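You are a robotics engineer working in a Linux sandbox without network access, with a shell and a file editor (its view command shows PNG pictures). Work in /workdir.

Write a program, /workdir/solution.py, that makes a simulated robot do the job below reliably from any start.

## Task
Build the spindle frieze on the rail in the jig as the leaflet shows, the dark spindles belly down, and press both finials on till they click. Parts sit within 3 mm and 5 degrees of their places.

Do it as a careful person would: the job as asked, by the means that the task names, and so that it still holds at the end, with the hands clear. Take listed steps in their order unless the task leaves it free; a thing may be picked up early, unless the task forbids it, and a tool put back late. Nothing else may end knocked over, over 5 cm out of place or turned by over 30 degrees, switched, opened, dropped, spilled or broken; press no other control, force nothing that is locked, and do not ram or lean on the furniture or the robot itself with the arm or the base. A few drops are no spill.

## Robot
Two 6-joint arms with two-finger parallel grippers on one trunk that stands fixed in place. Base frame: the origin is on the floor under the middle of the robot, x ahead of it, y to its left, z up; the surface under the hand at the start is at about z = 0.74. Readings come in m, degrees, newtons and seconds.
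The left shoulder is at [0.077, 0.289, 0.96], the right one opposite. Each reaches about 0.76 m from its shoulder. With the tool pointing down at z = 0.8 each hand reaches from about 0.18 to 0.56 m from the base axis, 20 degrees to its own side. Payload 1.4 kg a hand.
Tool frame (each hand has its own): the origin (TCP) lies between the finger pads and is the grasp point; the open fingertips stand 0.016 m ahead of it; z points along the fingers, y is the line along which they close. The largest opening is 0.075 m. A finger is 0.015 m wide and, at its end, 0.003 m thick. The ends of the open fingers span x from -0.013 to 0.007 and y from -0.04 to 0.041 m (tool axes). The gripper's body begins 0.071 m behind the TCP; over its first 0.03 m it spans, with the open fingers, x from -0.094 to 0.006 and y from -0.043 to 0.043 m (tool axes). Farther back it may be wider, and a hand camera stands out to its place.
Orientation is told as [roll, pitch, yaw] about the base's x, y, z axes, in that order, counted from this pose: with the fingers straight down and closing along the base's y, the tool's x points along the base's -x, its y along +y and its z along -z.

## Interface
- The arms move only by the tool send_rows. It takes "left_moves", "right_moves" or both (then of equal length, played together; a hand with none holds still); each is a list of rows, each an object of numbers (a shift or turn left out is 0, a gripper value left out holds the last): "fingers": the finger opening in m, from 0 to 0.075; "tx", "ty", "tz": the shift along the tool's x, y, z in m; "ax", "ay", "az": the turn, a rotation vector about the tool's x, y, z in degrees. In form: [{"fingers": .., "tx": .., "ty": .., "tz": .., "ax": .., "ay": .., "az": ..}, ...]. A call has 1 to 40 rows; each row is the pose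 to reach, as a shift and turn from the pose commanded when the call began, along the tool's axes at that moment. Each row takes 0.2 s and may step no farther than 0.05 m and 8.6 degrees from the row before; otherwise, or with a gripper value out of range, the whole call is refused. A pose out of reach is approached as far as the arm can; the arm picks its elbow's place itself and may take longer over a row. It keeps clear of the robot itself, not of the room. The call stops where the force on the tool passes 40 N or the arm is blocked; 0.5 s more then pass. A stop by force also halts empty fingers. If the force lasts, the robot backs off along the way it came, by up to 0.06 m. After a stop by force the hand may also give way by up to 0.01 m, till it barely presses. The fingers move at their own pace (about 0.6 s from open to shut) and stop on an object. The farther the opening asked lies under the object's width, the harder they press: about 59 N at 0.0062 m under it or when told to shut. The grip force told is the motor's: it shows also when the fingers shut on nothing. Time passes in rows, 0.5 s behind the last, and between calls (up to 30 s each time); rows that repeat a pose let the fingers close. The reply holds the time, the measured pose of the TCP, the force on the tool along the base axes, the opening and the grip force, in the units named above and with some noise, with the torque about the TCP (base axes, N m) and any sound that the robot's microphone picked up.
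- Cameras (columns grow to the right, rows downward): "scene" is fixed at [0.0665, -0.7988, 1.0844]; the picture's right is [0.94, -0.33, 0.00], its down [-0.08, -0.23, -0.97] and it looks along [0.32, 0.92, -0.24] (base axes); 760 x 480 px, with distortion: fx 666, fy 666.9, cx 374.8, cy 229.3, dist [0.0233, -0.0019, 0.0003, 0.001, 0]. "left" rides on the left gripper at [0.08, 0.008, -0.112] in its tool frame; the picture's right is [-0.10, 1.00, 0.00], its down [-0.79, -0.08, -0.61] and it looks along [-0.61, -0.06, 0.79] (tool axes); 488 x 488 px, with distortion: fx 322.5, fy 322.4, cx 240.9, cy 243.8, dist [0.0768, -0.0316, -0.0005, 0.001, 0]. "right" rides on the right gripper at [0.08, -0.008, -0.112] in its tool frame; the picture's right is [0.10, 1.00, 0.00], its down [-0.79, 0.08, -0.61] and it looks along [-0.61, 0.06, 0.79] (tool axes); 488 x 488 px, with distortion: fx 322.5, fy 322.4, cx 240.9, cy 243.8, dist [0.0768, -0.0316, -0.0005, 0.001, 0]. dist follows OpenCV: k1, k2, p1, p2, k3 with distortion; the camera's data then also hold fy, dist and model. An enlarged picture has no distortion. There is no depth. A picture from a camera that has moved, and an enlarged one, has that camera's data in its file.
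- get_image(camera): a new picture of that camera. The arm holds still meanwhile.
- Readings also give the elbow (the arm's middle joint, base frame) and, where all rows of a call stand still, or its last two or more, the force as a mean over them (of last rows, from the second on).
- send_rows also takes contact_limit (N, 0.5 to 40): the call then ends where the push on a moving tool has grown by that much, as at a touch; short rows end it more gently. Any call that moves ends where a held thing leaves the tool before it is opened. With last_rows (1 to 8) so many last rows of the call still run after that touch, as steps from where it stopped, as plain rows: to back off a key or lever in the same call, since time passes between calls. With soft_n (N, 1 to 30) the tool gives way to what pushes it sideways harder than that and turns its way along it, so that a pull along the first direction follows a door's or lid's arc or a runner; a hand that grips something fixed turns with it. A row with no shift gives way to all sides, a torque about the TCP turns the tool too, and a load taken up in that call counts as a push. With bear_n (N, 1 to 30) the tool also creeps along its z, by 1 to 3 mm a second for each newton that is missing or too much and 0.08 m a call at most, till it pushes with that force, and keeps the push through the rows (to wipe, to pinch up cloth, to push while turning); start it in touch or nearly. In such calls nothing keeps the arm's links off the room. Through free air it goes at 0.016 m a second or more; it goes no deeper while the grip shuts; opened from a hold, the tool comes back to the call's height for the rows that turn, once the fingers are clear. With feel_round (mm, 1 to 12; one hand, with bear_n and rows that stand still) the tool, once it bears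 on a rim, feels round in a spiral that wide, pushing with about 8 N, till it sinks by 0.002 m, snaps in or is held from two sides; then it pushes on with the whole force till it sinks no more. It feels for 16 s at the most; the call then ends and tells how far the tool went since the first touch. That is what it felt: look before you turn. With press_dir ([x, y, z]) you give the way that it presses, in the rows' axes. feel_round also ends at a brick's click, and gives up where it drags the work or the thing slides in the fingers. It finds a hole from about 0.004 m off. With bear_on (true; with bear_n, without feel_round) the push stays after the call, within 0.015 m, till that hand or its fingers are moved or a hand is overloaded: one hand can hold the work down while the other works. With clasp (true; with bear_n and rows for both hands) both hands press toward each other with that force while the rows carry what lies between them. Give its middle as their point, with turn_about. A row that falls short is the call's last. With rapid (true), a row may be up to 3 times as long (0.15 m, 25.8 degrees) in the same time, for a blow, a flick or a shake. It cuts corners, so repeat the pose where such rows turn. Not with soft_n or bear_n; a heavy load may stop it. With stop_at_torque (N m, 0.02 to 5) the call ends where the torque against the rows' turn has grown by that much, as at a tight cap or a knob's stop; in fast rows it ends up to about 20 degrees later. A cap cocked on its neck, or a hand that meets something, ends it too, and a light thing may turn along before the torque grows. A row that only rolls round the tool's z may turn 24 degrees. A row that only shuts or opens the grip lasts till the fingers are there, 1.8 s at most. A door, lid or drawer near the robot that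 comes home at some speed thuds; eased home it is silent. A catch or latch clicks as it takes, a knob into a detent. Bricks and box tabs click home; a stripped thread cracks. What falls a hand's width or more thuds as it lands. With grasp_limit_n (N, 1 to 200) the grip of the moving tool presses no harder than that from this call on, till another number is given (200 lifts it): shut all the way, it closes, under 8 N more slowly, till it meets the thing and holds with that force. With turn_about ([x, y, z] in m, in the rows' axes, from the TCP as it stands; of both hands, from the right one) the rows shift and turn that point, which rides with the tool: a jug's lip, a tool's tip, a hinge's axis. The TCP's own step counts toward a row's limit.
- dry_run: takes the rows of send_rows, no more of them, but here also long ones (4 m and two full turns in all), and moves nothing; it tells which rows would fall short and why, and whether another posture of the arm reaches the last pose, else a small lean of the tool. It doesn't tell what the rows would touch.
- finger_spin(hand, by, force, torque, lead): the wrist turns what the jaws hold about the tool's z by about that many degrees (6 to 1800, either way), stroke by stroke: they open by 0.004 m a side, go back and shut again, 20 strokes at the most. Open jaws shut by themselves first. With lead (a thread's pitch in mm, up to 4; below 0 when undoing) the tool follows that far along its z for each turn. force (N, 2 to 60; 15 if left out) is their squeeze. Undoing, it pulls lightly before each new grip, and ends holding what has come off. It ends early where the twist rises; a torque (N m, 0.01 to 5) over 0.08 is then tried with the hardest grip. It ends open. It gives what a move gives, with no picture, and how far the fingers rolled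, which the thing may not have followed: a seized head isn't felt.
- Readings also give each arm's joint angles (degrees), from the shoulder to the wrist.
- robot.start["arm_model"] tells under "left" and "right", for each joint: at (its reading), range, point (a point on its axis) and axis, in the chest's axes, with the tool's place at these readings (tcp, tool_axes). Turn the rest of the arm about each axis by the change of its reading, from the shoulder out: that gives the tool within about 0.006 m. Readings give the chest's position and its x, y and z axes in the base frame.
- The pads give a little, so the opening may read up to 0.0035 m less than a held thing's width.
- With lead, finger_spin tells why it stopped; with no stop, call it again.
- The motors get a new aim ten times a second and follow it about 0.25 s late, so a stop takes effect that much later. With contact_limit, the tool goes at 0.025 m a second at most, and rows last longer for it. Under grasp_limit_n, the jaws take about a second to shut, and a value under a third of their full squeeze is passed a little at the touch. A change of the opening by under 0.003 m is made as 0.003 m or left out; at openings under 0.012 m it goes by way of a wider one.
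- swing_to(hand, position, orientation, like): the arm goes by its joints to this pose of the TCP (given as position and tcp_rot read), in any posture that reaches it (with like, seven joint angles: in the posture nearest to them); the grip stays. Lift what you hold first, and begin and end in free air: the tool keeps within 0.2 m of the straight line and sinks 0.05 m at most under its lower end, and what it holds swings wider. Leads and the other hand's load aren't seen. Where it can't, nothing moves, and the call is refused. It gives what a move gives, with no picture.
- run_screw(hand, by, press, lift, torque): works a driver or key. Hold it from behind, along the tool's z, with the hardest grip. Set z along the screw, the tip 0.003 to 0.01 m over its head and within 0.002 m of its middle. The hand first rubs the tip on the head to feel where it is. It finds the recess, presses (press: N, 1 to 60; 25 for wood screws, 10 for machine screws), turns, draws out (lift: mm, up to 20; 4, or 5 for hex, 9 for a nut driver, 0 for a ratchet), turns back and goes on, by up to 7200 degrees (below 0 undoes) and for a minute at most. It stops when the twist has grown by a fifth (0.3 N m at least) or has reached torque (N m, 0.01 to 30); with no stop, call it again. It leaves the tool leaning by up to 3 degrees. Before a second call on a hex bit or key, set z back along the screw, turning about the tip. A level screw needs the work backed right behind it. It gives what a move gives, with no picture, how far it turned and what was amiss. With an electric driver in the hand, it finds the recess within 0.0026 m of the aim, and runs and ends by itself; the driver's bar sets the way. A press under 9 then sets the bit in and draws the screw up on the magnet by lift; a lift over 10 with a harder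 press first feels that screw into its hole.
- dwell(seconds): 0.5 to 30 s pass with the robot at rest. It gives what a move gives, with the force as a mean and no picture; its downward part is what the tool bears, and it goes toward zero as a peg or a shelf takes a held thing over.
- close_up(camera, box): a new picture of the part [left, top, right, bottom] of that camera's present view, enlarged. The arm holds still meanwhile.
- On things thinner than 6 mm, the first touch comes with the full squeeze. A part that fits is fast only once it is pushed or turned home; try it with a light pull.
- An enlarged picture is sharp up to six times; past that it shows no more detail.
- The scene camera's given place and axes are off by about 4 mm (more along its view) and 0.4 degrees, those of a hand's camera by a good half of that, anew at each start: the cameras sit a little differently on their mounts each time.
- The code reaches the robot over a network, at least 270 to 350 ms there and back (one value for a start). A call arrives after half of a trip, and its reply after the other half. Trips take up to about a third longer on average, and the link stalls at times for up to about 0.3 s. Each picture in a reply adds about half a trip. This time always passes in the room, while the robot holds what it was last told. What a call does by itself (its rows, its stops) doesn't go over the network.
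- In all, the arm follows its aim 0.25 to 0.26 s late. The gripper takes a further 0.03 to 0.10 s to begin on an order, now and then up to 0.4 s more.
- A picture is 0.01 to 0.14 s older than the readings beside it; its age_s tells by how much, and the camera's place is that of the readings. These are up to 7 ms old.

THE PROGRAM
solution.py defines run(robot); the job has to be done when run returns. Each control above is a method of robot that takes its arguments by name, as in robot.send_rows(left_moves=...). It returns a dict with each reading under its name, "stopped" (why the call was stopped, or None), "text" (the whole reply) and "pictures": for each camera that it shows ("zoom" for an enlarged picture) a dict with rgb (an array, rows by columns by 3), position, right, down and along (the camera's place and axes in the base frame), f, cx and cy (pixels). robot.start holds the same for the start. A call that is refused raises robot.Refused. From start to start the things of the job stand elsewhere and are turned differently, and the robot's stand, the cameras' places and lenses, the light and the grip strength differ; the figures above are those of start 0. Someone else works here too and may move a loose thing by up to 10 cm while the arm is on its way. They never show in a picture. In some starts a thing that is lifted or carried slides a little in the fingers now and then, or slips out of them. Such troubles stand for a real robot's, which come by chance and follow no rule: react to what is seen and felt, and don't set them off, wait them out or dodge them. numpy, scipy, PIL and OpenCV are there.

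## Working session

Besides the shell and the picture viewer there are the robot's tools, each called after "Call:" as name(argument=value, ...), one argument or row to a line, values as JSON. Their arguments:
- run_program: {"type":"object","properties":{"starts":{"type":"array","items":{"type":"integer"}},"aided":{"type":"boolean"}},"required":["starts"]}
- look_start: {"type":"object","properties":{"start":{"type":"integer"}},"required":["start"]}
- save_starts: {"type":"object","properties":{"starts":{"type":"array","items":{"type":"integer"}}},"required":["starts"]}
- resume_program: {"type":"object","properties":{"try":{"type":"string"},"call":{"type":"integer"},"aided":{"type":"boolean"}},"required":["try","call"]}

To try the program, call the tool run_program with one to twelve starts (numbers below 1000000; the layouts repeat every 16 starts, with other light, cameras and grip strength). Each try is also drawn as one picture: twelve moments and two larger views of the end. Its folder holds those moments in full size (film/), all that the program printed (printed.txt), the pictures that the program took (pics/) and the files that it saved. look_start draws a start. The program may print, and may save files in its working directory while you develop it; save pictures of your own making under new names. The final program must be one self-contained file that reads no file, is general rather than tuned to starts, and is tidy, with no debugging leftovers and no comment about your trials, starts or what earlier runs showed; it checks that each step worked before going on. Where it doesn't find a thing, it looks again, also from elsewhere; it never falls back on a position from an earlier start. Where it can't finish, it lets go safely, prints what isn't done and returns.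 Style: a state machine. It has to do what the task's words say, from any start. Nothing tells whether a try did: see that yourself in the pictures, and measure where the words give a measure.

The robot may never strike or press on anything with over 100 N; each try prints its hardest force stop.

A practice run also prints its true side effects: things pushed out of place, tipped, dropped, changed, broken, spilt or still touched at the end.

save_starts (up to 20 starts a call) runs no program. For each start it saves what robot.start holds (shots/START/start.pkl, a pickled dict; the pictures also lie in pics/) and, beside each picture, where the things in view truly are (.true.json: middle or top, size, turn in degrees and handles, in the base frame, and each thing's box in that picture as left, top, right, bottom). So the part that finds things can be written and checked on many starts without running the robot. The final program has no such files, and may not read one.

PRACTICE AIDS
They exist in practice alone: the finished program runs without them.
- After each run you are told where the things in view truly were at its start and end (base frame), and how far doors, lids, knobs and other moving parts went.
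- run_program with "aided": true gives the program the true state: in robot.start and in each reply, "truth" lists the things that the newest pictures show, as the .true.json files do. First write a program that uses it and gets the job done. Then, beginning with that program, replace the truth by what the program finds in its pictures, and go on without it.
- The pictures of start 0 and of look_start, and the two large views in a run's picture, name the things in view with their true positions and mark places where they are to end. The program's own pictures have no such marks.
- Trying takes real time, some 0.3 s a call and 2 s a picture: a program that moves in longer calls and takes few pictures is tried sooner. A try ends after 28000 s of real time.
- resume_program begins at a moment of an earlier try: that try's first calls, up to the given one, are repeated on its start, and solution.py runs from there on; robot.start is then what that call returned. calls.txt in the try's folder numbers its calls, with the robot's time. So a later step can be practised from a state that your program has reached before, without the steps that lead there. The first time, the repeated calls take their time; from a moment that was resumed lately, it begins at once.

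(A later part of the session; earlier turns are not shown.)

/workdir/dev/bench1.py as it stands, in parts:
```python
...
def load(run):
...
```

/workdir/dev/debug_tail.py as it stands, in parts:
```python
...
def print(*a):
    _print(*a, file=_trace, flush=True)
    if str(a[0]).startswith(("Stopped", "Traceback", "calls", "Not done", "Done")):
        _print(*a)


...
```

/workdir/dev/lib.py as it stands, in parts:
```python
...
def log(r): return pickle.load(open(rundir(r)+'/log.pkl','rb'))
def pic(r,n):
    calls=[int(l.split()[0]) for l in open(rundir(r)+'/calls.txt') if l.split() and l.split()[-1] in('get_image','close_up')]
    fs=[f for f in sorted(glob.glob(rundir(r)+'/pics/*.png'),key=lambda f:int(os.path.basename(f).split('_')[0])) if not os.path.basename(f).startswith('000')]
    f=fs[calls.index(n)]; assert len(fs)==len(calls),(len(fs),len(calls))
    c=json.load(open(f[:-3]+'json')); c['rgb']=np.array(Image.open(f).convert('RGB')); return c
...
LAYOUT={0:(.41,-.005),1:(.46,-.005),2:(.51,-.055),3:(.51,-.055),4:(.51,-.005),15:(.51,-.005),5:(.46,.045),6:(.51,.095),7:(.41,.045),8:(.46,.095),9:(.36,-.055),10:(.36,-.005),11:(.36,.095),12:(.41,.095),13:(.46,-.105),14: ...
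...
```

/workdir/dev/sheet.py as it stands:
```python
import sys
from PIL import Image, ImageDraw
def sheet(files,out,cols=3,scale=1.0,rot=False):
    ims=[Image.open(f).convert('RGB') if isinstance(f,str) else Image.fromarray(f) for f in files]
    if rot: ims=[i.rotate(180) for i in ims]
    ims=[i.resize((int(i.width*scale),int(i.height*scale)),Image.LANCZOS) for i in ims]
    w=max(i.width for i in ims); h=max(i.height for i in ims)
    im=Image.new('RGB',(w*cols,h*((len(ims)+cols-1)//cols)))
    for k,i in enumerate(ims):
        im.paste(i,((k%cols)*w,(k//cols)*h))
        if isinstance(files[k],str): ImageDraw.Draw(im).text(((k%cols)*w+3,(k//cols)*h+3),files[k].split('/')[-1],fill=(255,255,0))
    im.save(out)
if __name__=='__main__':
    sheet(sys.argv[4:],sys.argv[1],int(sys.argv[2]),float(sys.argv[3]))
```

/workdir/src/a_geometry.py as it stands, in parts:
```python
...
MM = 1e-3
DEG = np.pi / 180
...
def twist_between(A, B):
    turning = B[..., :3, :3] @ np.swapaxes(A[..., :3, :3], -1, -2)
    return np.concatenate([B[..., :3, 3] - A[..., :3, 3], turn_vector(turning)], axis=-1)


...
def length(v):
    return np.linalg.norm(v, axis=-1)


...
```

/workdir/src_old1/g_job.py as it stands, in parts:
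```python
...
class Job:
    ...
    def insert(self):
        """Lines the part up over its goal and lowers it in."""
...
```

View /workdir/pics/a.png

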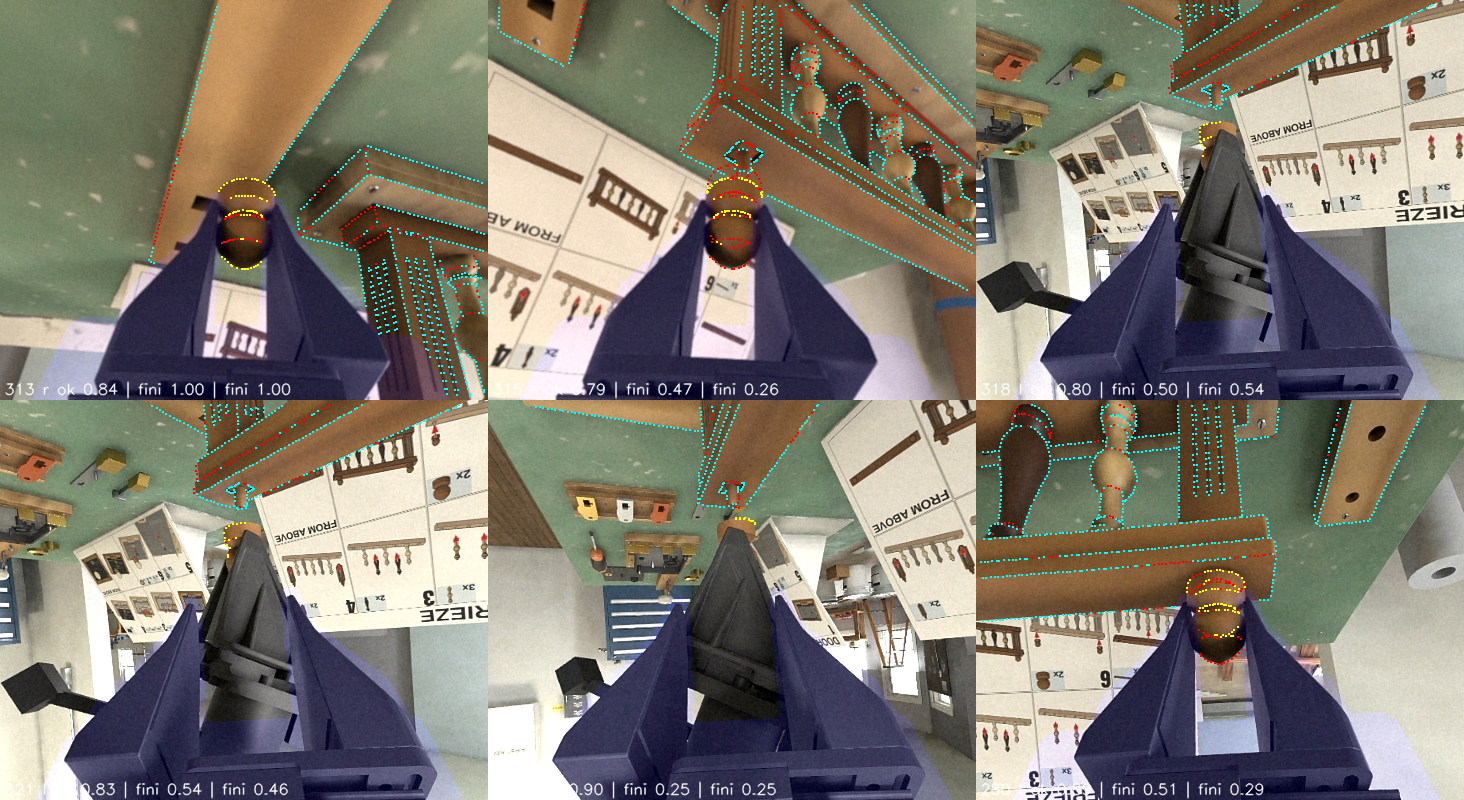

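```bash
cd /workdir; python3 - <<'E'
import sys; sys.path.insert(0,'dev')
from lib import *
L=log('012_start6')
for e in L:
    if e['kind']=='call' and e['n'] in(325,329,330):
        k=[k for k in e['kw'] if k.endswith('moves')][0]
        print(e['n'],k)
        for r in e['kw'][k]: print('   ',np.round([r[a]*(1000 if a[0]=='t' else 1) for a in 'tx ty tz ax ay az'.split()],1))
        print(e['reply']['text'][:900])
E
cat src/c_vision.py
```

```text
325 right_moves
    [10.2 -5.4  7.7  0.5  0.1  1.1]
    [ 23.4 -12.4  17.7   1.2   0.1   2.4]
    [ 38.7 -20.5  29.2   1.9   0.2   4. ]
    [ 55.2 -29.2  41.7   2.7   0.3   5.8]
    [ 72.1 -38.2  54.5   3.6   0.4   7.5]
    [ 88.6 -47.   67.    4.4   0.5   9.3]
    [103.9 -55.   78.5   5.1   0.6  10.9]
    [117.1 -62.   88.5   5.8   0.7  12.3]
    [127.3 -67.4  96.2   6.3   0.7  13.3]
    [127.3 -67.4  96.2   6.3   0.7  13.3]
    [127.3 -67.4  96.2   6.3   0.7  13.3]
t: 610.8
left_position: [0.4813, 0.0102, 1.0031]
left_tcp_rot: [3.4, -51.3, -72.9]
left_force: [-3.1, 0.7, -1.0]
left_mean force: [-1.91, 0.39, -0.55]
left_wrist_torque: [-0.02, -0.02, 0.0]
left_grip_width: 0.0421
left_grip_force: 0.1
left_joint angles: [27.1, 23.7, 0.0, 81.6, 31.6, 58.9, -31.6]
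left_elbow: [0.1721, 0.2428, 1.202]
right_position: [0.4856, -0.1661, 0.8047]
right_tcp_rot: [-3.4, -25.3, 17.5]
right_force: [-0.8, 0.2, -1.8]
right_mean force: [-0.29, -0.15, -0.65]
right_wrist_torque: [0.03, -0.07, 0.0]
right_grip_width: 0.0234
right_grip_force: 51.0
right_joint angles: [18.9, 34.9, 0.0, 101.5, 18.4, 94.0, 1.2]
right_elbow: [0.2219, -0.2451, 1.1769]
right joints allow a turn about the tool's z of: [120.0, -120.0]
chest position: [-0.0001, -0.0001, 0.9601]
chest axes: [[1.0, 0.0, 0.0], [0.0, 1.0, 0.0], [0.0, 0.0, 1.0]]
329 left_moves
    [  9.3  -2.6 -12.8  -1.3   1.6  -2.4]
    [ 20.2  -5.7 -27.9  -2.9   3.4  -5.2]
    [ 32.7  -9.2 -45.1  -4.7   5.5  -8.5]
    [ 46.4 -13.1 -64.   -6.7   7.8 -12. ]
    [ 61.2 -17.2 -84.4  -8.8  10.3 -15.8]
    [  76.8  -21.6 -105.9  -11.1   12.9  -19.9]
    [  92.9  -26.1 -128.1  -13.4   15.6  -24. ]
    [ 109.4  -30.8 -150.9  -15.8   18.4  -28.3]
    [ 126.   -35.4 -173.8  -18.2   21.2  -32.6]
    [ 142.5  -40.1 -196.5  -20.6   24.   -36.9]
    [ 158.7  -44.6 -218.8  -22.9   26.7  -41. ]
    [ 174.3  -49.  -240.3  -25.2   29.3  -45.1]
    [ 189.   -53.1 -260.6  -27.3   31.8  -48.9]
    [ 202.8  -57.  -279.6  -29.3   34.1  -52.4]
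    [ 215.3  -60.5 -296.8  -31.1   36.2  -55.7]
    [ 226.2  -63.6 -311.9  -32.7   38.1  -58.5]
    [ 235.5  -66.2 -324.7  -34.    39.6  -60.9]
    [ 235.5  -66.2 -324.7  -34.    39.6  -60.9]
    [ 235.5  -66.2 -324.7  -34.    39.6  -60.9]
t: 622.0
left_position: [0.2846, 0.3644, 1.0207]
left_tcp_rot: [1.1, -8.5, -2.4]
left_force: [-0.6, 0.1, -0.6]
left_mean force: [-0.85, -0.21, -1.08]
left_wrist_torque: [-0.04, -0.04, 0.0]
left_grip_width: 0.0421
left_grip_force: 0.1
left_joint angles: [-13.9, -6.2, 0.0, 100.3, 77.4, 88.7, -16.2]
left_elbow: [0.052, 0.2981, 1.222]
right_position: [0.4678, -0.1724, 0.8223]
right_tcp_rot: [-3.4, -24.9, 17.5]
right_force: [0.7, 0.6, -0.8]
right_mean force: [0.55, -0.06, -1.1]
right_wrist_torque: [-0.02, -0.03, -0.04]
right_grip_width: 0.0424
right_grip_force: 0.0
right_joint angles: [18.8, 29.7, 0.0, 105.3, 20.2, 93.9, 1.2]
right_elbow: [0.203, -0.2509, 1.189]
left joints allow a turn about the tool's z of: [100.0, -140.0]
chest position: [-0.0001, -0.0001, 0.9601]
chest axes: [[1.0, 0.0, 0.0], [0.0, 1.0, 0.0], [0.0, 0.0, 1.0]]
330 right_moves
    [  8.3  -8.6 -17.2   0.2   1.2   0.9]
    [ 18.7 -19.5 -38.9   0.5   2.7   2. ]
    [ 30.7 -32.  -63.9   0.7   4.5   3.3]
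    [ 44.  -45.8 -91.4   1.1   6.4   4.7]
    [  57.9  -60.3 -120.3    1.4    8.4    6.2]
    [  72.   -75.1 -149.7    1.8   10.4    7.7]
    [  86.   -89.6 -178.7    2.1   12.5    9.2]
    [  99.2 -103.4 -206.2    2.4   14.4   10.7]
    [ 111.2 -115.9 -231.2    2.7   16.1   12. ]
    [ 121.6 -126.8 -252.8    3.    17.6   13.1]
    [ 129.9 -135.4 -270.1    3.2   18.8   14. ]
    [ 129.9 -135.4 -270.1    3.2   18.8   14. ]
    [ 129.9 -135.4 -270.1    3.2   18.8   14. ]
t: 625.5
left_position: [0.2847, 0.3645, 1.0208]
left_tcp_rot: [1.1, -8.5, -2.4]
left_force: [-0.1, -0.1, -0.7]
left_mean force: [-0.24, -0.2, -0.94]
left_wrist_torque: [0.01, 0.02, 0.01]
left_grip_width: 0.0421
left_grip_force: 0.1
left_joint angles: [-13.9, -6.2, 0.0, 100.3, 77.4, 88.7, -16.2]
left_elbow: [0.052, 0.2981, 1.222]
right_position: [0.2803, -0.3553, 1.0181]
right_tcp_rot: [-2.4, -6.5, 2.1]
right_force: [0.3, 0.2, -1.1]
right_mean force: [0.28, 0.18, -1.42]
right_wrist_torque: [0.03, 0.0, 0.01]
right_grip_width: 0.0424
right_grip_force: 0.1
right_joint angles: [-10.9, -6.2, 0.0, 101.0, 78.3, 90.9, -12.9]
right_elbow: [0.0521, -0.298, 1.222]
right joints allow a turn about the tool's z of: [140.0, -110.0]
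chest position: [-0.0001, -0.0001, 0.9601]
chest axes: [[1.0, 0.0, 0.0], [0.0, 1.0, 0.0], [0.0, 0.0, 1.0]]

# ---------------------------------------------------------------- pictures

class View:
    """One picture, its lens, and the pose T of its camera (x right, y down, z along)."""

    def __init__(self, picture):
        self.rgb = np.asarray(picture["rgb"], np.float32)[..., :3]
        self.height, self.width = self.rgb.shape[:2]
        self.f = np.array([picture["f"], picture.get("fy", picture["f"])], float)
        self.centre = np.array([picture["cx"], picture["cy"]], float)
        self.dist = np.array(picture.get("dist", np.zeros(5)), float)
        axes = np.c_[picture["right"], picture["down"], picture["along"]]
        self.read = pose(picture["position"], Rotation.from_matrix(axes).as_matrix())
        self.T = self.read.copy()
        self.blocked = np.zeros((self.height, self.width), np.uint8)

    def lens(self, local):
        depth = np.maximum(local[:, 2], 1e-3)
        x, y = local[:, 0] / depth, local[:, 1] / depth
        k1, k2, p1, p2, k3 = self.dist
        r2 = np.minimum(x * x + y * y, 1.6)
        s = 1 + r2 * (k1 + r2 * (k2 + r2 * k3))
        bent = np.c_[x * s + 2 * p1 * x * y + p2 * (r2 + 2 * x * x), y * s + p1 * (r2 + 2 * y * y) + 2 * p2 * x * y]
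        return self.centre + self.f * bent

    def pixels(self, points):
        return self.lens(apply(inverse(self.T), np.atleast_2d(points)))

    def block(self, local, margin):
        """Marks the outline of points (camera frame) as showing the robot itself."""
        local = local[local[:, 2] > 5 * MM]
        if len(local) >= 3:
            hull = cv2.convexHull(np.clip(self.lens(local), -4000, 4000).astype(np.int32))
            cv2.fillConvexPoly(self.blocked, hull, 1)
            cv2.polylines(self.blocked, [hull], True, 1, int(2 * margin) + 1)

    def shows(self, uv, border=4):
        u, v = np.round(np.clip(uv, -1, 5000)).astype(int).T
        inside = (u >= border) & (v >= border) & (u < self.width - border) & (v < self.height - border)
        return inside & (self.blocked[np.clip(v, 0, self.height - 1), np.clip(u, 0, self.width - 1)] == 0)

    def sample(self, image, uv):
        flat = uv.reshape(-1, 2).astype(np.float32)
        flat = np.vstack([flat, np.zeros((-len(flat) % 256, 2), np.float32)]).reshape(-1, 256, 2)
        values = cv2.remap(image, flat, None, cv2.INTER_LINEAR, borderMode=cv2.BORDER_REPLICATE)
        return values.reshape(-1, *image.shape[2:])[:uv.size // 2].reshape(uv.shape[:-1] + image.shape[2:])


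def first_hit(bodies, eye, rays):
    """For each ray: its parameter at the first hit, the body's index (-1: none) and the surface."""
    t, who, surface = np.full(len(rays), np.inf), np.full(len(rays), -1), np.zeros(len(rays), int)
    for k, body in enumerate(bodies):
        depth, face = body.hit(eye, rays)
        nearer = depth < t
        t, who, surface = np.minimum(t, depth), np.where(nearer, k, who), np.where(nearer, face, surface)
    return t, who, surface


PLAIN, ON_GREEN, HOLE = range(3)


class Edges:
    """The edges of some bodies that a view should show, as short pieces.

    A piece is the rim of a dark hole, wood against the green table, or a plain
    step in colour.  Its normal points out of the hole or toward the green.
    """

    def __init__(self, view, bodies, wanted, spacing=4.0):
        self.view, self.bodies = view, bodies
        eye, found = view.T[:3, 3], []
        for k, body in enumerate(bodies):
            if body in wanted:
                P, S, hole = body.outline(eye)
                uv = view.pixels(P)
                length = np.linalg.norm(view.pixels(P + S) - uv, axis=1) * view.shows(uv)
                keep = np.diff(np.floor(np.cumsum(length * np.where(hole, 2, 1)) / spacing), prepend=0) > 0
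                found.append((P[keep], S[keep], hole[keep], np.full(keep.sum(), k)))
        P, S, hole, owner = (np.concatenate(column) for column in zip(*found))
        distance = np.linalg.norm(P - eye, axis=1)
        across = unit(np.cross(P - eye, S))
        pixel = across * (distance / view.f[0])[:, None]
        rays = (P - eye)[None] + np.array([-3, -1.2, 0, 1.2, 3])[:, None, None] * pixel[None]
        t, who, surface = (a.reshape(5, -1) for a in first_hit(bodies, eye, rays.reshape(-1, 3)))
        face = who * 1024 + surface
        ahead = (1 - t) * distance
        hidden = (ahead[2] > 2.5 * MM) | ((ahead > 4 * MM) & (who != owner)).any(axis=0)
        is_edge = (face[1] != face[3]) | (np.abs(np.minimum(t[1], 9) - np.minimum(t[3], 9)) * distance > 6 * MM)
        own = (who[1] == owner) | (who[3] == owner)
        table = np.isin(who, [k for k, body in enumerate(bodies) if body.name == "table"])
        keep = ~hidden & own & (is_edge | hole)
        flip = np.where(table[1] & ~hole, -1.0, 1.0)[:, None]
        self.kind = np.where(hole, HOLE, np.where(table[1] | table[3], ON_GREEN, PLAIN))[keep]
        self.crowded = ((face[0] != face[1]) | (face[3] != face[4]))[keep]
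        self.outer = ((who[1] != who[3]) | hole)[keep]
        self.owner = owner[keep]
        self.local = np.zeros((keep.sum(), 3, 3))
        triple = np.stack([P, P + unit(S) * 0.2 * MM, P + flip * across * 0.2 * MM], axis=1)[keep]
        for k in np.unique(self.owner):
            self.local[self.owner == k] = apply(inverse(bodies[k].T), triple[self.owner == k])

    def __len__(self):
        return len(self.owner)

    def of(self, body):
        return self.owner == self.bodies.index(body)

    def project(self):
        triple = np.zeros_like(self.local)
        for k in np.unique(self.owner):
            triple[self.owner == k] = apply(self.bodies[k].T, self.local[self.owner == k])
        self.points = triple[:, 0]
        self.uv = self.view.pixels(self.points)
        self.tangent = unit(self.view.pixels(triple[:, 1]) - self.uv)
        normal = self.tangent[:, ::-1] * [1, -1]
        self.normal = normal * np.sign(np.sum(normal * (self.view.pixels(triple[:, 2]) - self.uv), axis=1))[:, None]

    def jacobian(self, mover):
        """How the pieces' pixels (n x 2) change with a twist of the camera or of one body."""
        G = np.stack([self.view.pixels(self.points + e * 1e-5) - self.uv for e in np.eye(3)], axis=2) / 1e-5
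        J = np.concatenate([G, np.cross((self.points - mover.T[:3, 3])[:, None], G)], axis=2)
        return -J if mover is self.view else J * self.of(mover)[:, None, None]

    def response(self, slope):
        """Strength of each piece's kind of edge, from the colour's slope along its normal."""
        kind = self.kind.reshape(-1, *[1] * (slope.ndim - 2))
        red, green, blue = np.moveaxis(slope, -1, 0)
        plain = np.sqrt((red + green + blue) ** 2 / 9 + 0.7 * (red - green) ** 2 + 0.3 * (green - blue) ** 2)
        return np.where(kind == ON_GREEN, green - red, np.where(kind == HOLE, (red + green + blue) / 3, plain))

    def measure(self, reach):
        """Offset along the normal to the best edge near each piece, and how clear that edge is (0 to 1)."""
        if not hasattr(self.view, "smooth"):
            self.view.smooth = cv2.GaussianBlur(self.view.rgb, (0, 0), 0.6)
        n = int(4 * reach) + 5
        offsets = np.arange(-n, n + 1) * 0.5
        uv = (self.uv[:, None, None] + offsets[None, :, None, None] * self.normal[:, None, None]
              + np.array([-1.3, 0, 1.3])[None, None, :, None] * self.tangent[:, None, None])
        colour = self.view.sample(self.view.smooth, uv).mean(axis=2)
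        strength = self.response((colour[:, 4:] + colour[:, 3:-1] - colour[:, 1:-3] - colour[:, :-4]) / 3)
        left, mid, right = strength[:, :-2], strength[:, 1:-1], strength[:, 2:]
        offsets = offsets[3:-3]
        score = np.where((mid >= left) & (mid > right), mid, 0) * np.exp(-0.5 * (offsets / reach) ** 2)
        row, best = np.arange(len(self)), score.argmax(axis=1)
        left, mid, right = left[row, best], mid[row, best], right[row, best]
        offset = offsets[best] + 0.25 * (right - left) / np.maximum(2 * mid - left - right, 1e-6)
        clear = np.clip((mid - 1.2) / 3.0, 0, 1) * (score[row, best] > 0)
        return np.clip(offset, -n, n), clear

    def support(self, holes_only=False):
        """Share of the outer edges that the picture shows where they should be, and their count."""
        chosen = self.kind == HOLE if holes_only else self.outer
        if not chosen.any():
            return 0.0, 0
        self.project()
        offset, clear = self.measure(1.0)
        return float(np.mean(((np.abs(offset) < 1.2) & (clear > 0.3))[chosen])), int(chosen.sum())


def search(edges, mover, cov, rng, count=2500):
    """Moves the camera or a body to the best match of edges anywhere within its covariance."""
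    edges.project()
    view, J = edges.view, edges.jacobian(mover) @ np.linalg.cholesky(cov)
    Jn = np.einsum("ni,nij->nj", edges.normal, J)
    leverage = np.einsum("ni,ij,nj->n", Jn, np.linalg.inv(Jn.T @ Jn / 400 + np.eye(6)), Jn)
    weight = np.sqrt(leverage) * np.where(edges.kind == PLAIN, 0.5, 1.0) * np.where(edges.outer, 1.0, 0.5)
    pick = rng.choice(len(edges), 350, p=weight / weight.sum())
    uv, normal, J, Jn, kind = edges.uv[pick], edges.normal[pick], J[pick], Jn[pick], edges.kind[pick]
    metric, axes = np.linalg.eigh(Jn.T @ Jn / len(pick))
    size = np.sqrt(metric.sum())
    tries = np.vstack([np.zeros(6), 1.25 * rng.standard_normal((count if size > 3 else count // 5, 6))])
    blur = float(np.clip(size / 4, 1.2, 4.0))
    while True:
        smooth = cv2.GaussianBlur(view.rgb, (0, 0), blur)
        channels = cv2.merge([smooth[..., 1] - smooth[..., 0], smooth.mean(axis=2)])
        slopes = cv2.merge([cv2.Sobel(channels, cv2.CV_32F, *d, scale=blur / 8) for d in ((1, 0), (0, 1))])
        slopes[view.blocked > 0] = 0
        at = uv + (J.reshape(-1, 6) @ tries.T).T.reshape(len(tries), -1, 2)
        g = view.sample(slopes, at)
        green = g[..., 0] * normal[:, 0] + g[..., 2] * normal[:, 1]
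        light = g[..., 1] * normal[:, 0] + g[..., 3] * normal[:, 1]
        match = np.where(kind == ON_GREEN, green / 12, np.where(kind == HOLE, light, np.hypot(light, green)) / 8)
        score = np.tanh(match).mean(axis=1) - 0.002 * np.sum(tries ** 2, axis=1)
        elite = tries[np.argsort(-score)[:24]]
        if blur <= 1.0:
            break
        step = np.minimum(0.6, 0.6 * blur / np.sqrt(np.maximum(metric, 1e-9)))
        tries = np.vstack([elite, np.repeat(elite, 20, axis=0) + (rng.standard_normal((480, 6)) * step) @ axes.T])
        blur *= 0.8
    mover.T = moved(mover.T, np.linalg.cholesky(cov) @ elite[0])


def refine(edges, mover, mean, cov, reaches):
    """Robust least squares on the edges; returns the information that they hold on the mover's twist."""
    prior, information = np.linalg.inv(cov), np.zeros((6, 6))
    for reach in reaches:
        edges.project()
        offset, clear = edges.measure(reach)
        J = np.einsum("ni,nij->nj", edges.normal, edges.jacobian(mover))
        trust = clear * np.where(edges.crowded, 0.3, 1.0) * np.where(edges.outer, 1.0, 0.5)
        trust /= 0.45 ** 2 * max(1.0, np.sqrt(trust.sum() / 40))
        pull, step = prior @ twist_between(mover.T, mean), np.zeros(6)
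        for _ in range(5):
            weight = trust / (1 + ((offset - J @ step) / (0.5 * reach)) ** 2) ** 2
            information = J.T @ (J * weight[:, None])
            step = np.linalg.solve(information + prior, J.T @ (weight * offset) + pull)
        mover.T = moved(mover.T, step)
    return information


def fit(view, bodies, wanted, mover, cov, rng, wide=True):
    """Fits the pose of the camera or of one body to the edges of the wanted bodies.

    Returns the edges at the fitted pose and the information that they gave.
    """
    mean, information = mover.T.copy(), np.zeros((6, 6))
    for stage in range(3):
        edges = Edges(view, bodies, wanted)
        if len(edges) < 12:
            break
        if stage == 0 and wide:
            search(edges, mover, cov, rng)
        else:
            information = refine(edges, mover, mean, cov, (2.5, 2.0, 1.5) if stage < 2 else (1.5, 1.0, 1.0))
    return edges, information



CELL = 2.5 * MM
FLOOR_PLAN = np.stack(np.meshgrid(np.arange(0.12, 0.78, CELL), np.arange(-0.55, 0.55, CELL), indexing="ij"), axis=-1)


def laid_flat(view, height, known):
    """The picture as a plan at one height: 1 for wood, -1 for green, 0 where unseen or a known body is."""
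    points = np.c_[FLOOR_PLAN.reshape(-1, 2), np.full(FLOOR_PLAN.size // 2, height)]
    uv = view.pixels(points)
    seen = view.shows(uv)
    seen[seen] = first_hit(known, view.T[:3, 3], points[seen] - view.T[:3, 3])[1] < 0
    red, green, _ = view.sample(cv2.GaussianBlur(view.rgb, (0, 0), 1.0), np.clip(uv, -9, 999)).T
    return (seen * np.tanh((red - green) / (red + green + 10) / 0.06)).reshape(FLOOR_PLAN.shape[:2]).astype(np.float32)


def spot(plan, shapes, yaws):
    """Where, and turned how, the shapes match a plan best: (score, pose) for each yaw, the best first."""
    half = int(max(length(apply(shape.T, shape.skin)[:, :2]).max() for shape in shapes) / CELL) + 7
    cells = np.mgrid[-half:half + 1, -half:half + 1].reshape(2, -1).T * CELL
    upright = first_hit(shapes, 50 * UP, np.c_[cells, np.full(len(cells), -50)])[1] >= 0
    upright = upright.reshape(2 * half + 1, -1).astype(np.float32)
    found = []
    for yaw in yaws:
        inside = cv2.warpAffine(upright, cv2.getRotationMatrix2D((half, half), yaw / DEG, 1), upright.shape)
        around = cv2.dilate(inside, np.ones((11, 11))) - inside
        score = cv2.filter2D(plan, -1, inside / inside.sum() - around / around.sum(), borderType=cv2.BORDER_CONSTANT)
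        best = np.unravel_index(score.argmax(), score.shape)
        found.append((float(score[best]), pose((*FLOOR_PLAN[best], TABLE_HEIGHT), turn(yaw * UP))))
    return sorted(found, key=lambda match: -match[0])
```

```bash
cd /workdir; cat dev/t23.py; python3 - <<'E'
import sys; sys.path.insert(0,'dev')
from lib import *
L=log('012_start6')
ims=[]
for n in (313,315,276,280):
    rgb=pic('012_start6',n)['rgb']; s=4
    im=cv2.resize(np.clip(rgb*1.3,0,255).astype(np.uint8),None,fx=s,fy=s,interpolation=cv2.INTER_CUBIC)
    e=[e for e in L if e['n']==n and e['kind']=='locate'][0]
    print(n,e['score'],len(e['edges'][0]),twist_between(e['before'],e['T'])/np.r_[[MM]*3,[DEG]*3])
    for u,k,ok in zip(*e['edges']):
        x,y=np.round((u+.5)*s-.5).astype(int); im[y-1:y+2,x-1:x+2]=(255,255,0) if ok else (255,0,0)
    ims.append(im[140*s:290*s,195*s:290*s])
sheet(ims,'pics/a.png',4)
E
```

```text
from lib import *
r=sys.argv[1]; L=log(r)
ims=[overlay(r,int(n),L,s=2.4,crop=(120,40,370,330),gain=1.5) for n in sys.argv[2:]]
sheet(ims,'/workdir/pics/a.png',3)
313 1.0 73 [-0.02  0.44  0.76  0.13  0.24  0.01]
315 0.4666666666666667 75 [ 0.19 -0.07  0.01  0.11 -0.07 -0.  ]
276 0.8285714285714286 80 [-0.19  0.05  0.08  0.08  0.16 -0.  ]
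280 0.5142857142857142 80 [-0.04 -0.01  0.03 -0.   -0.01  0.  ]
```

View /workdir/pics/a.png

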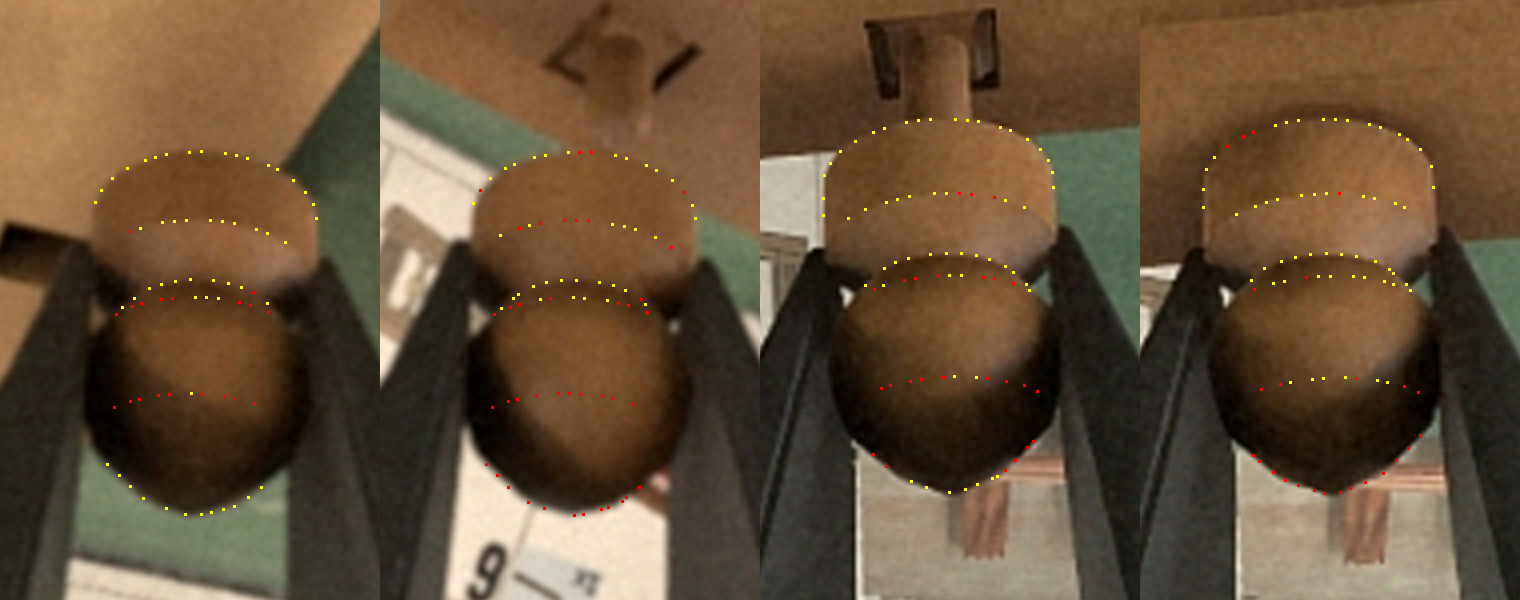

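```bash
cd /workdir; cat > dev/moves.py <<'E'
from lib import *
for d in sorted(glob.glob(f'/workdir/runs/{sys.argv[1]}*')):
    if not os.path.exists(d+'/log.pkl'): continue
    L=pickle.load(open(d+'/log.pkl','rb')); last={}; print(os.path.basename(d))
    for e in L:
        if e['kind']=='camera' and e['truth']:
            for name in ('top rail','acorn finial','ball spindle','vase spindle','end post'):
                c=[np.array(t['centre']) for t in e['truth'] if t['name']==name and 'size' in t]
                for x in c:
                    known=last.setdefault(name,[])
                    if all(length(x-k)>0.004 for k in known):
                        known.append(x)
                        o=np.array([*LAYOUT[int(d.split('start')[1].split('_')[0])%16],.74])
                        rel=(x-o)/MM
                        if name in('top rail','acorn finial') and rel[2]<40: print('   ',e['n'],name,rel.round(0),[t.get('turn') for t in e['truth'] if t['name']==name and 'size' in t and np.allclose(t['centre'],x)])
E
cd dev; python3 moves.py 012; cd ..; for s in 2 5 9 12; do grep -B8 -A8 "^HUNT" runs/012_start$s/trace.txt | cut -c1-170; echo; done
```

```text
012_start1
    3 top rail [-103.  -45.   11.] [None]
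    3 acorn finial [-113. -275.   38.] [None]
    3 acorn finial [ -46. -276.   38.] [None]
012_start12
    3 top rail [-133.   32.   11.] [None]
    3 acorn finial [ -89. -263.   38.] [None]
    3 acorn finial [ -40. -265.   38.] [None]
012_start14
    3 top rail [-138.  -14.   11.] [None]
    3 acorn finial [ -90. -262.   38.] [None]
    3 acorn finial [ -31. -273.   38.] [None]
012_start2
    3 top rail [-116.   25.   11.] [None]
    3 acorn finial [-101. -269.   38.] [None]
    3 acorn finial [ -22. -278.   38.] [None]
012_start29
    3 top rail [-127.  -42.   11.] [None]
    3 acorn finial [-119. -281.   38.] [None]
    3 acorn finial [ -66. -269.   38.] [None]
012_start5
    3 top rail [-174. -157.   11.] [None]
    3 acorn finial [-119. -269.   38.] [None]
    3 acorn finial [ -20. -263.   38.] [None]
012_start6
    3 top rail [-107.   49.   11.] [None]
    3 acorn finial [ -93. -264.   38.] [None]
    3 acorn finial [ -24. -261.   38.] [None]
012_start9
    3 top rail [-124.   46.   11.] [None]
    3 acorn finial [-116. -260.   38.] [None]
    3 acorn finial [ -17. -282.   38.] [None]
    bear 317 F [-2.5  1.3 11.7] drift [-0.1 -0.9 -2.5 -0.1 -0.1 -0.1] cmd [-4.9  2.2 -9.1  0.9  2.   0. ] 0.0249
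   [call 318: {'heard': 'snap'}]
    bear 318 F [-4.5  2.3 12.2] drift [ 0.6  0.8 -4.2  0.1  0.1  0.1] cmd [ -6.7   1.7 -10.4   1.1   2.4  -0.1] 0.0249
RELEASE 319 
CHECK 321 
    fit 322 l finial [0.97, 0.97] moved [  0.4  -0.1  -2.2   0.3  -0.1 -45. ] err [-0.7 -0.2 -1.2]
      misfit 0.4 up -0.2 lean 0.3
CHOOSE 322 
HUNT 322 
    fit 325 r finial [0.5, 0.73, 0.74] moved  err [-406.5  313.7 -760. ]
    fit 327 r finial [0.78, 0.78, 0.78] moved  err [-0.   0.1 -0. ]
CHOOSE 327 
APPROACH 327 finial at -156 mm along the rail | right tilt 15 heading 0
    fit 329 r finial [0.84] moved [-0.6  0.2 -0.3 -0.  -0.1 -0. ] err [-0.7  0.3 -0.3]
    fit 331 r finial [0.92] moved [ 0.3  0.  -0.4  0.  -0.   0. ] err [-0.4  0.3 -0.7]
    fit 333 r finial [0.91] moved [ 0.4 -0.  -0.3  0.  -0.   0. ] err [-0.   0.3 -0.9]
    fit 335 r finial [0.91] moved [ 0.2  0.  -0.2 -0.  -0.  -0. ] err [ 0.2  0.3 -1.2]

    bear 282 F [ 0.3  0.7 13.8] drift [-0.5  0.1 -2.3  0.   0.1  0.1] cmd [-5.8  0.8 -9.2  0.4  1.9  0. ] 0.0244
   [call 283: {'heard': 'snap'}]
    bear 283 F [ 1.1  0.4 19.3] drift [-0.9  0.7 -3.8  0.2  0.2  0.1] cmd [ -6.7   0.6 -10.7   0.3   2.4   0. ] 0.0244
RELEASE 284 
CHECK 286 
    fit 287 l finial [0.95, 0.95] moved [  0.1   0.1  -1.4  -0.1  -0.1 -30. ] err [ 0.1  0.1 -0.4]
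      misfit 0.1 up 0.6 lean 0.1
CHOOSE 287 
HUNT 287 
    fit 290 r finial [0.5, 0.53, 0.79] moved  err [-0.2  0.4  0. ]
CHOOSE 290 
APPROACH 290 finial at -156 mm along the rail | right tilt 15 heading 15
    fit 292 r finial [0.98] moved [-0.1 -0.1 -0.1 -0.1 -0.  -0. ] err [-0.3  0.3 -0.1]
    fit 294 r finial [0.97] moved [ 4.8  0.3  0.1 -0.   0.  -0. ] err [ 4.5  0.6 -0. ]
CLOSE 294 
LIFT 295 width 24.1
    fit 297 r finial [0.97, 0.97] moved [ 0.3 -0.6  0.8 -0.4  0.3  0. ] err [ 5.1 -0.1  0.5]

    bear 245 F [-0.9  1.  10.6] drift [ 0.1  0.3 -1.5  0.3  0.3  0. ] cmd [-1.5  1.5 -4.   0.4  0.6 -0.1] 0.0235
   [call 246: {'heard': 'snap'}]
    bear 246 F [ 0.9  0.  12.4] drift [-0.2  0.6 -2.5  0.3  0.1  0. ] cmd [-2.4  1.9 -6.   0.6  1.  -0.1] 0.0235
RELEASE 247 
CHECK 249 
    fit 250 l finial [0.95, 0.95] moved [ -0.    0.1  -1.8   0.1  -0.3 -75. ] err [-0.1  0.1 -0.8]
      misfit 0.1 up 0.2 lean 0.2
CHOOSE 250 
HUNT 250 
    fit 253 r finial [0.8, 0.86, 0.88] moved  err [-0.8  0.3 -0. ]
CHOOSE 253 
APPROACH 253 finial at -156 mm along the rail | right tilt 0 heading 0
    fit 255 r finial [0.89] moved [ 0.3 -0.3 -0.1  0.  -0.1  0. ] err [-0.5  0.1 -0.2]
    fit 257 r finial [0.89] moved [ 0.4 -0.  -0.3 -0.  -0.  -0. ] err [-0.1  0.  -0.4]
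CLOSE 257 
LIFT 258 width 24.8
    fit 260 r finial [0.86, 0.86] moved [ 0.   0.7  0.1 -0.1  0.  -0. ] err [-0.1 -0.4 -1.2]

    fit 220 l post [0.0, 0.0] moved [0. 0. 0. 0. 0. 0.] err [0. 0. 0.]
    fit 220 l post [0.81, 0.81] moved [ 0.1 -0.   0.3 -0.2  0.2  0.2] err [0.2 0.2 0.3]
      misfit 0.1 up 0.3 lean 0.3
    fit 222 l ball spindle [0.95, 0.95] moved [ 0.2 -0.2  0.2 -0.2 -0.1 -0. ] err [ 0.2 -0.   0.2]
      misfit 0.3 up 0.2 lean 0.2
    fit 222 l post [0.94, 0.93] moved [-0.1 -0.  -0.1 -0.  -0.1 -0.2] err [-0.2  0.  -0.1]
      misfit 0.1 up -0.1 lean 0.2
CHOOSE 222 
HUNT 222 
    fit 224 l top rail [1.0, 1.0] moved [275.7 124.9 740.    0.   -0.    5.4] err [ 0.5 -0.4 -0. ]
CHOOSE 224 
APPROACH 224 top rail at +0 mm along the rail | left tilt 15 heading -85
    fit 226 l top rail [1.0] moved [-0.5  0.3  0.3 -0.   0.   0. ] err [ 0.1 -0.2  0.3]
    fit 228 l top rail [1.0] moved [-0.3 -0.   0.2 -0.1  0.   0.1] err [-0.3 -0.2  0.5]
    fit 230 l top rail [1.0] moved [ 0.1  0.   0.1 -0.1 -0.  -0. ] err [-0.2 -0.1  0.6]
    fit 232 l top rail [1.0] moved [-0.1  0.1  0.2  0.   0.  -0. ] err [-0.3 -0.1  0.8]
CLOSE 232 
```

```bash
cd /workdir; python3 - <<'E'
import sys; sys.path.insert(0,'dev')
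from lib import *
for k in range(16):
    o=np.array([*LAYOUT[k],.74]); seen={}
    for f in glob.glob(f'shots/{k}/pics/*.true.json'):
        j=json.load(open(f)); j=j if isinstance(j,list) else j.get('things',j)
        for t in j:
            if t['name'] in('top rail',) and 'size' in t: seen[t['name']]=(np.round((np.array(t['centre'])-o)/MM),{k:v for k,v in t.items() if 'turn' in k or 'yaw' in k})
    print(k,seen)
E
cat runs/012_start5/printed.txt | head; ls runs/012_start5; nproc; free -g | head -2
```

```text
0 {'top rail': (array([-119.,   36.,   11.]), {'yaw': 96.0})}
1 {'top rail': (array([-103.,  -45.,   11.]), {'yaw': 89.0})}
2 {'top rail': (array([-116.,   25.,   11.]), {'yaw': -100.0})}
3 {'top rail': (array([-85.,  25.,  11.]), {'yaw': 82.0})}
4 {'top rail': (array([-128.,  -60.,   11.]), {'yaw': 72.0})}
5 {'top rail': (array([-174., -157.,   11.]), {'yaw': -91.0})}
6 {'top rail': (array([-107.,   49.,   11.]), {'yaw': 103.0})}
7 {'top rail': (array([-115.,  -20.,   11.]), {'yaw': 80.0})}
8 {'top rail': (array([-143.,    9.,   11.]), {'yaw': -85.0})}
9 {'top rail': (array([-124.,   46.,   11.]), {'yaw': -88.0})}
10 {'top rail': (array([-101.,    5.,   11.]), {'yaw': 99.0})}
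11 {'top rail': (array([-128.,  -22.,   11.]), {'yaw': -79.0})}
12 {'top rail': (array([-133.,   32.,   11.]), {'yaw': -85.0})}
13 {'top rail': (array([-127.,  -42.,   11.]), {'yaw': -104.0})}
14 {'top rail': (array([-138.,  -14.,   11.]), {'yaw': -92.0})}
15 {'top rail': (array([-131.,  -20.,   11.]), {'yaw': -98.0})}
Done: the frieze is built.
calls 339 real 511 cpu 99
calls.txt
film
film.png
log.pkl
pics
printed.txt
solution.py
trace.txt
2
               total        used        free      shared  buff/cache   available
Mem:               3           0           3           0           0           3
```

View /workdir/start0/pics/000_scene.png

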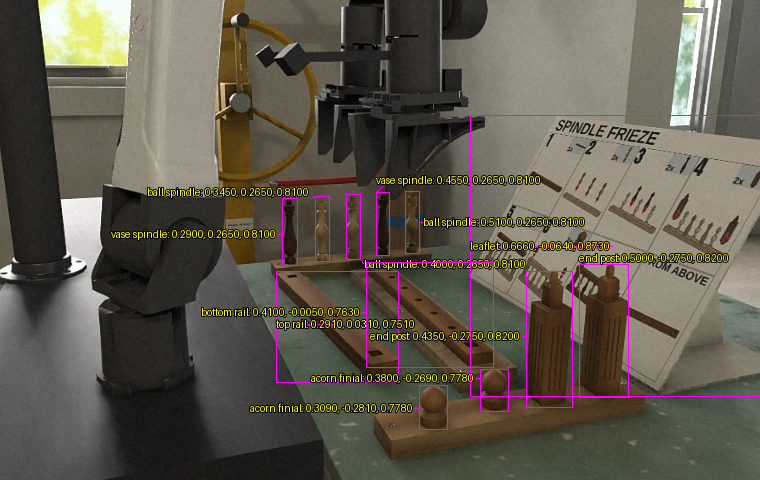

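```bash
cd /workdir; cat dev/ed.py; cat dev/odd.py; cat dev/build.sh
```

```text
def sub(p,a,b):
    p='/workdir/'+p; s=open(p).read(); assert s.count(a)==1,(p,a,s.count(a)); open(p,'w').write(s.replace(a,b))
def between(p,a,b,new):
    p='/workdir/'+p; s=open(p).read(); i=s.index(a); j=s.index(b,i) if b else len(s); open(p,'w').write(s[:i]+new+s[j:])
A,B,C,D,E,F,G=['src/'+n+'.py' for n in 'a_geometry b_bench c_vision d_arm e_plan f_bench g_job'.split()]
# one line per run, plus only the unusual events
import sys,glob,re
for d in sorted(glob.glob('/workdir/runs/'+sys.argv[1]+'*'),key=lambda d:(d.split('_')[0],int(d.split('start')[1]))):
    T=open(d+'/trace.txt').read().split('\n'); ev=[]; cur=''; lowers=0; ap=0; al=0; n=''
    for i,l in enumerate(T):
        w=l.split()
        if not w: continue
        if w[0]=='APPROACH': cur=re.sub(r' at| mm along the rail|tilt |heading ','',' '.join(w[2:])); lowers=0; ap+=1
        if w[0]=='LOWER':
            lowers+=1
            if lowers>1: ev.append(f'relower{lowers}@{w[1]}({cur})')
        if w[0] in('HUNT','MISSING','DROPPED','GIVE_UP'): ev.append(f'{w[0]}@{w[1]}'+(f'({cur})' if w[0]!='HUNT' else ''))
        if 'heard' in l and 'snap' not in l: ev.append(l.strip())
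        if "'stopped'" in l: ev.append(l.strip()[:110])
        if w[0]=='fit' and 'moved [' in l:
            m=[float(x) for x in l.split('moved [')[1].split(']')[0].split()]
            if max(map(abs,m[:3]))>3.5 and ap: ev.append(f'jump@{w[1]} {w[3]} {m[:5]}')
        if w[0] in('Stopped:','Traceback','Not'): ev.append(l[:120])
    print(d.split('/')[-1],'DONE' if any(l.startswith('Done') for l in T) else 'FAIL',[l for l in T if l.startswith('calls')],'approaches',ap,'unplaced',sum('!!' in l for l in T),*['\n     '+e for e in ev[:int(sys.argv[2]) if len(sys.argv)>2 else 12]])
#!/bin/bash
cd /workdir; cat src/[a-z]_*.py > solution.py
if [ "$1" != final ]; then cat dev/debug_tail.py >> solution.py; fi
python3 -c "import ast;ast.parse(open('solution.py').read())" && wc -l solution.py
```

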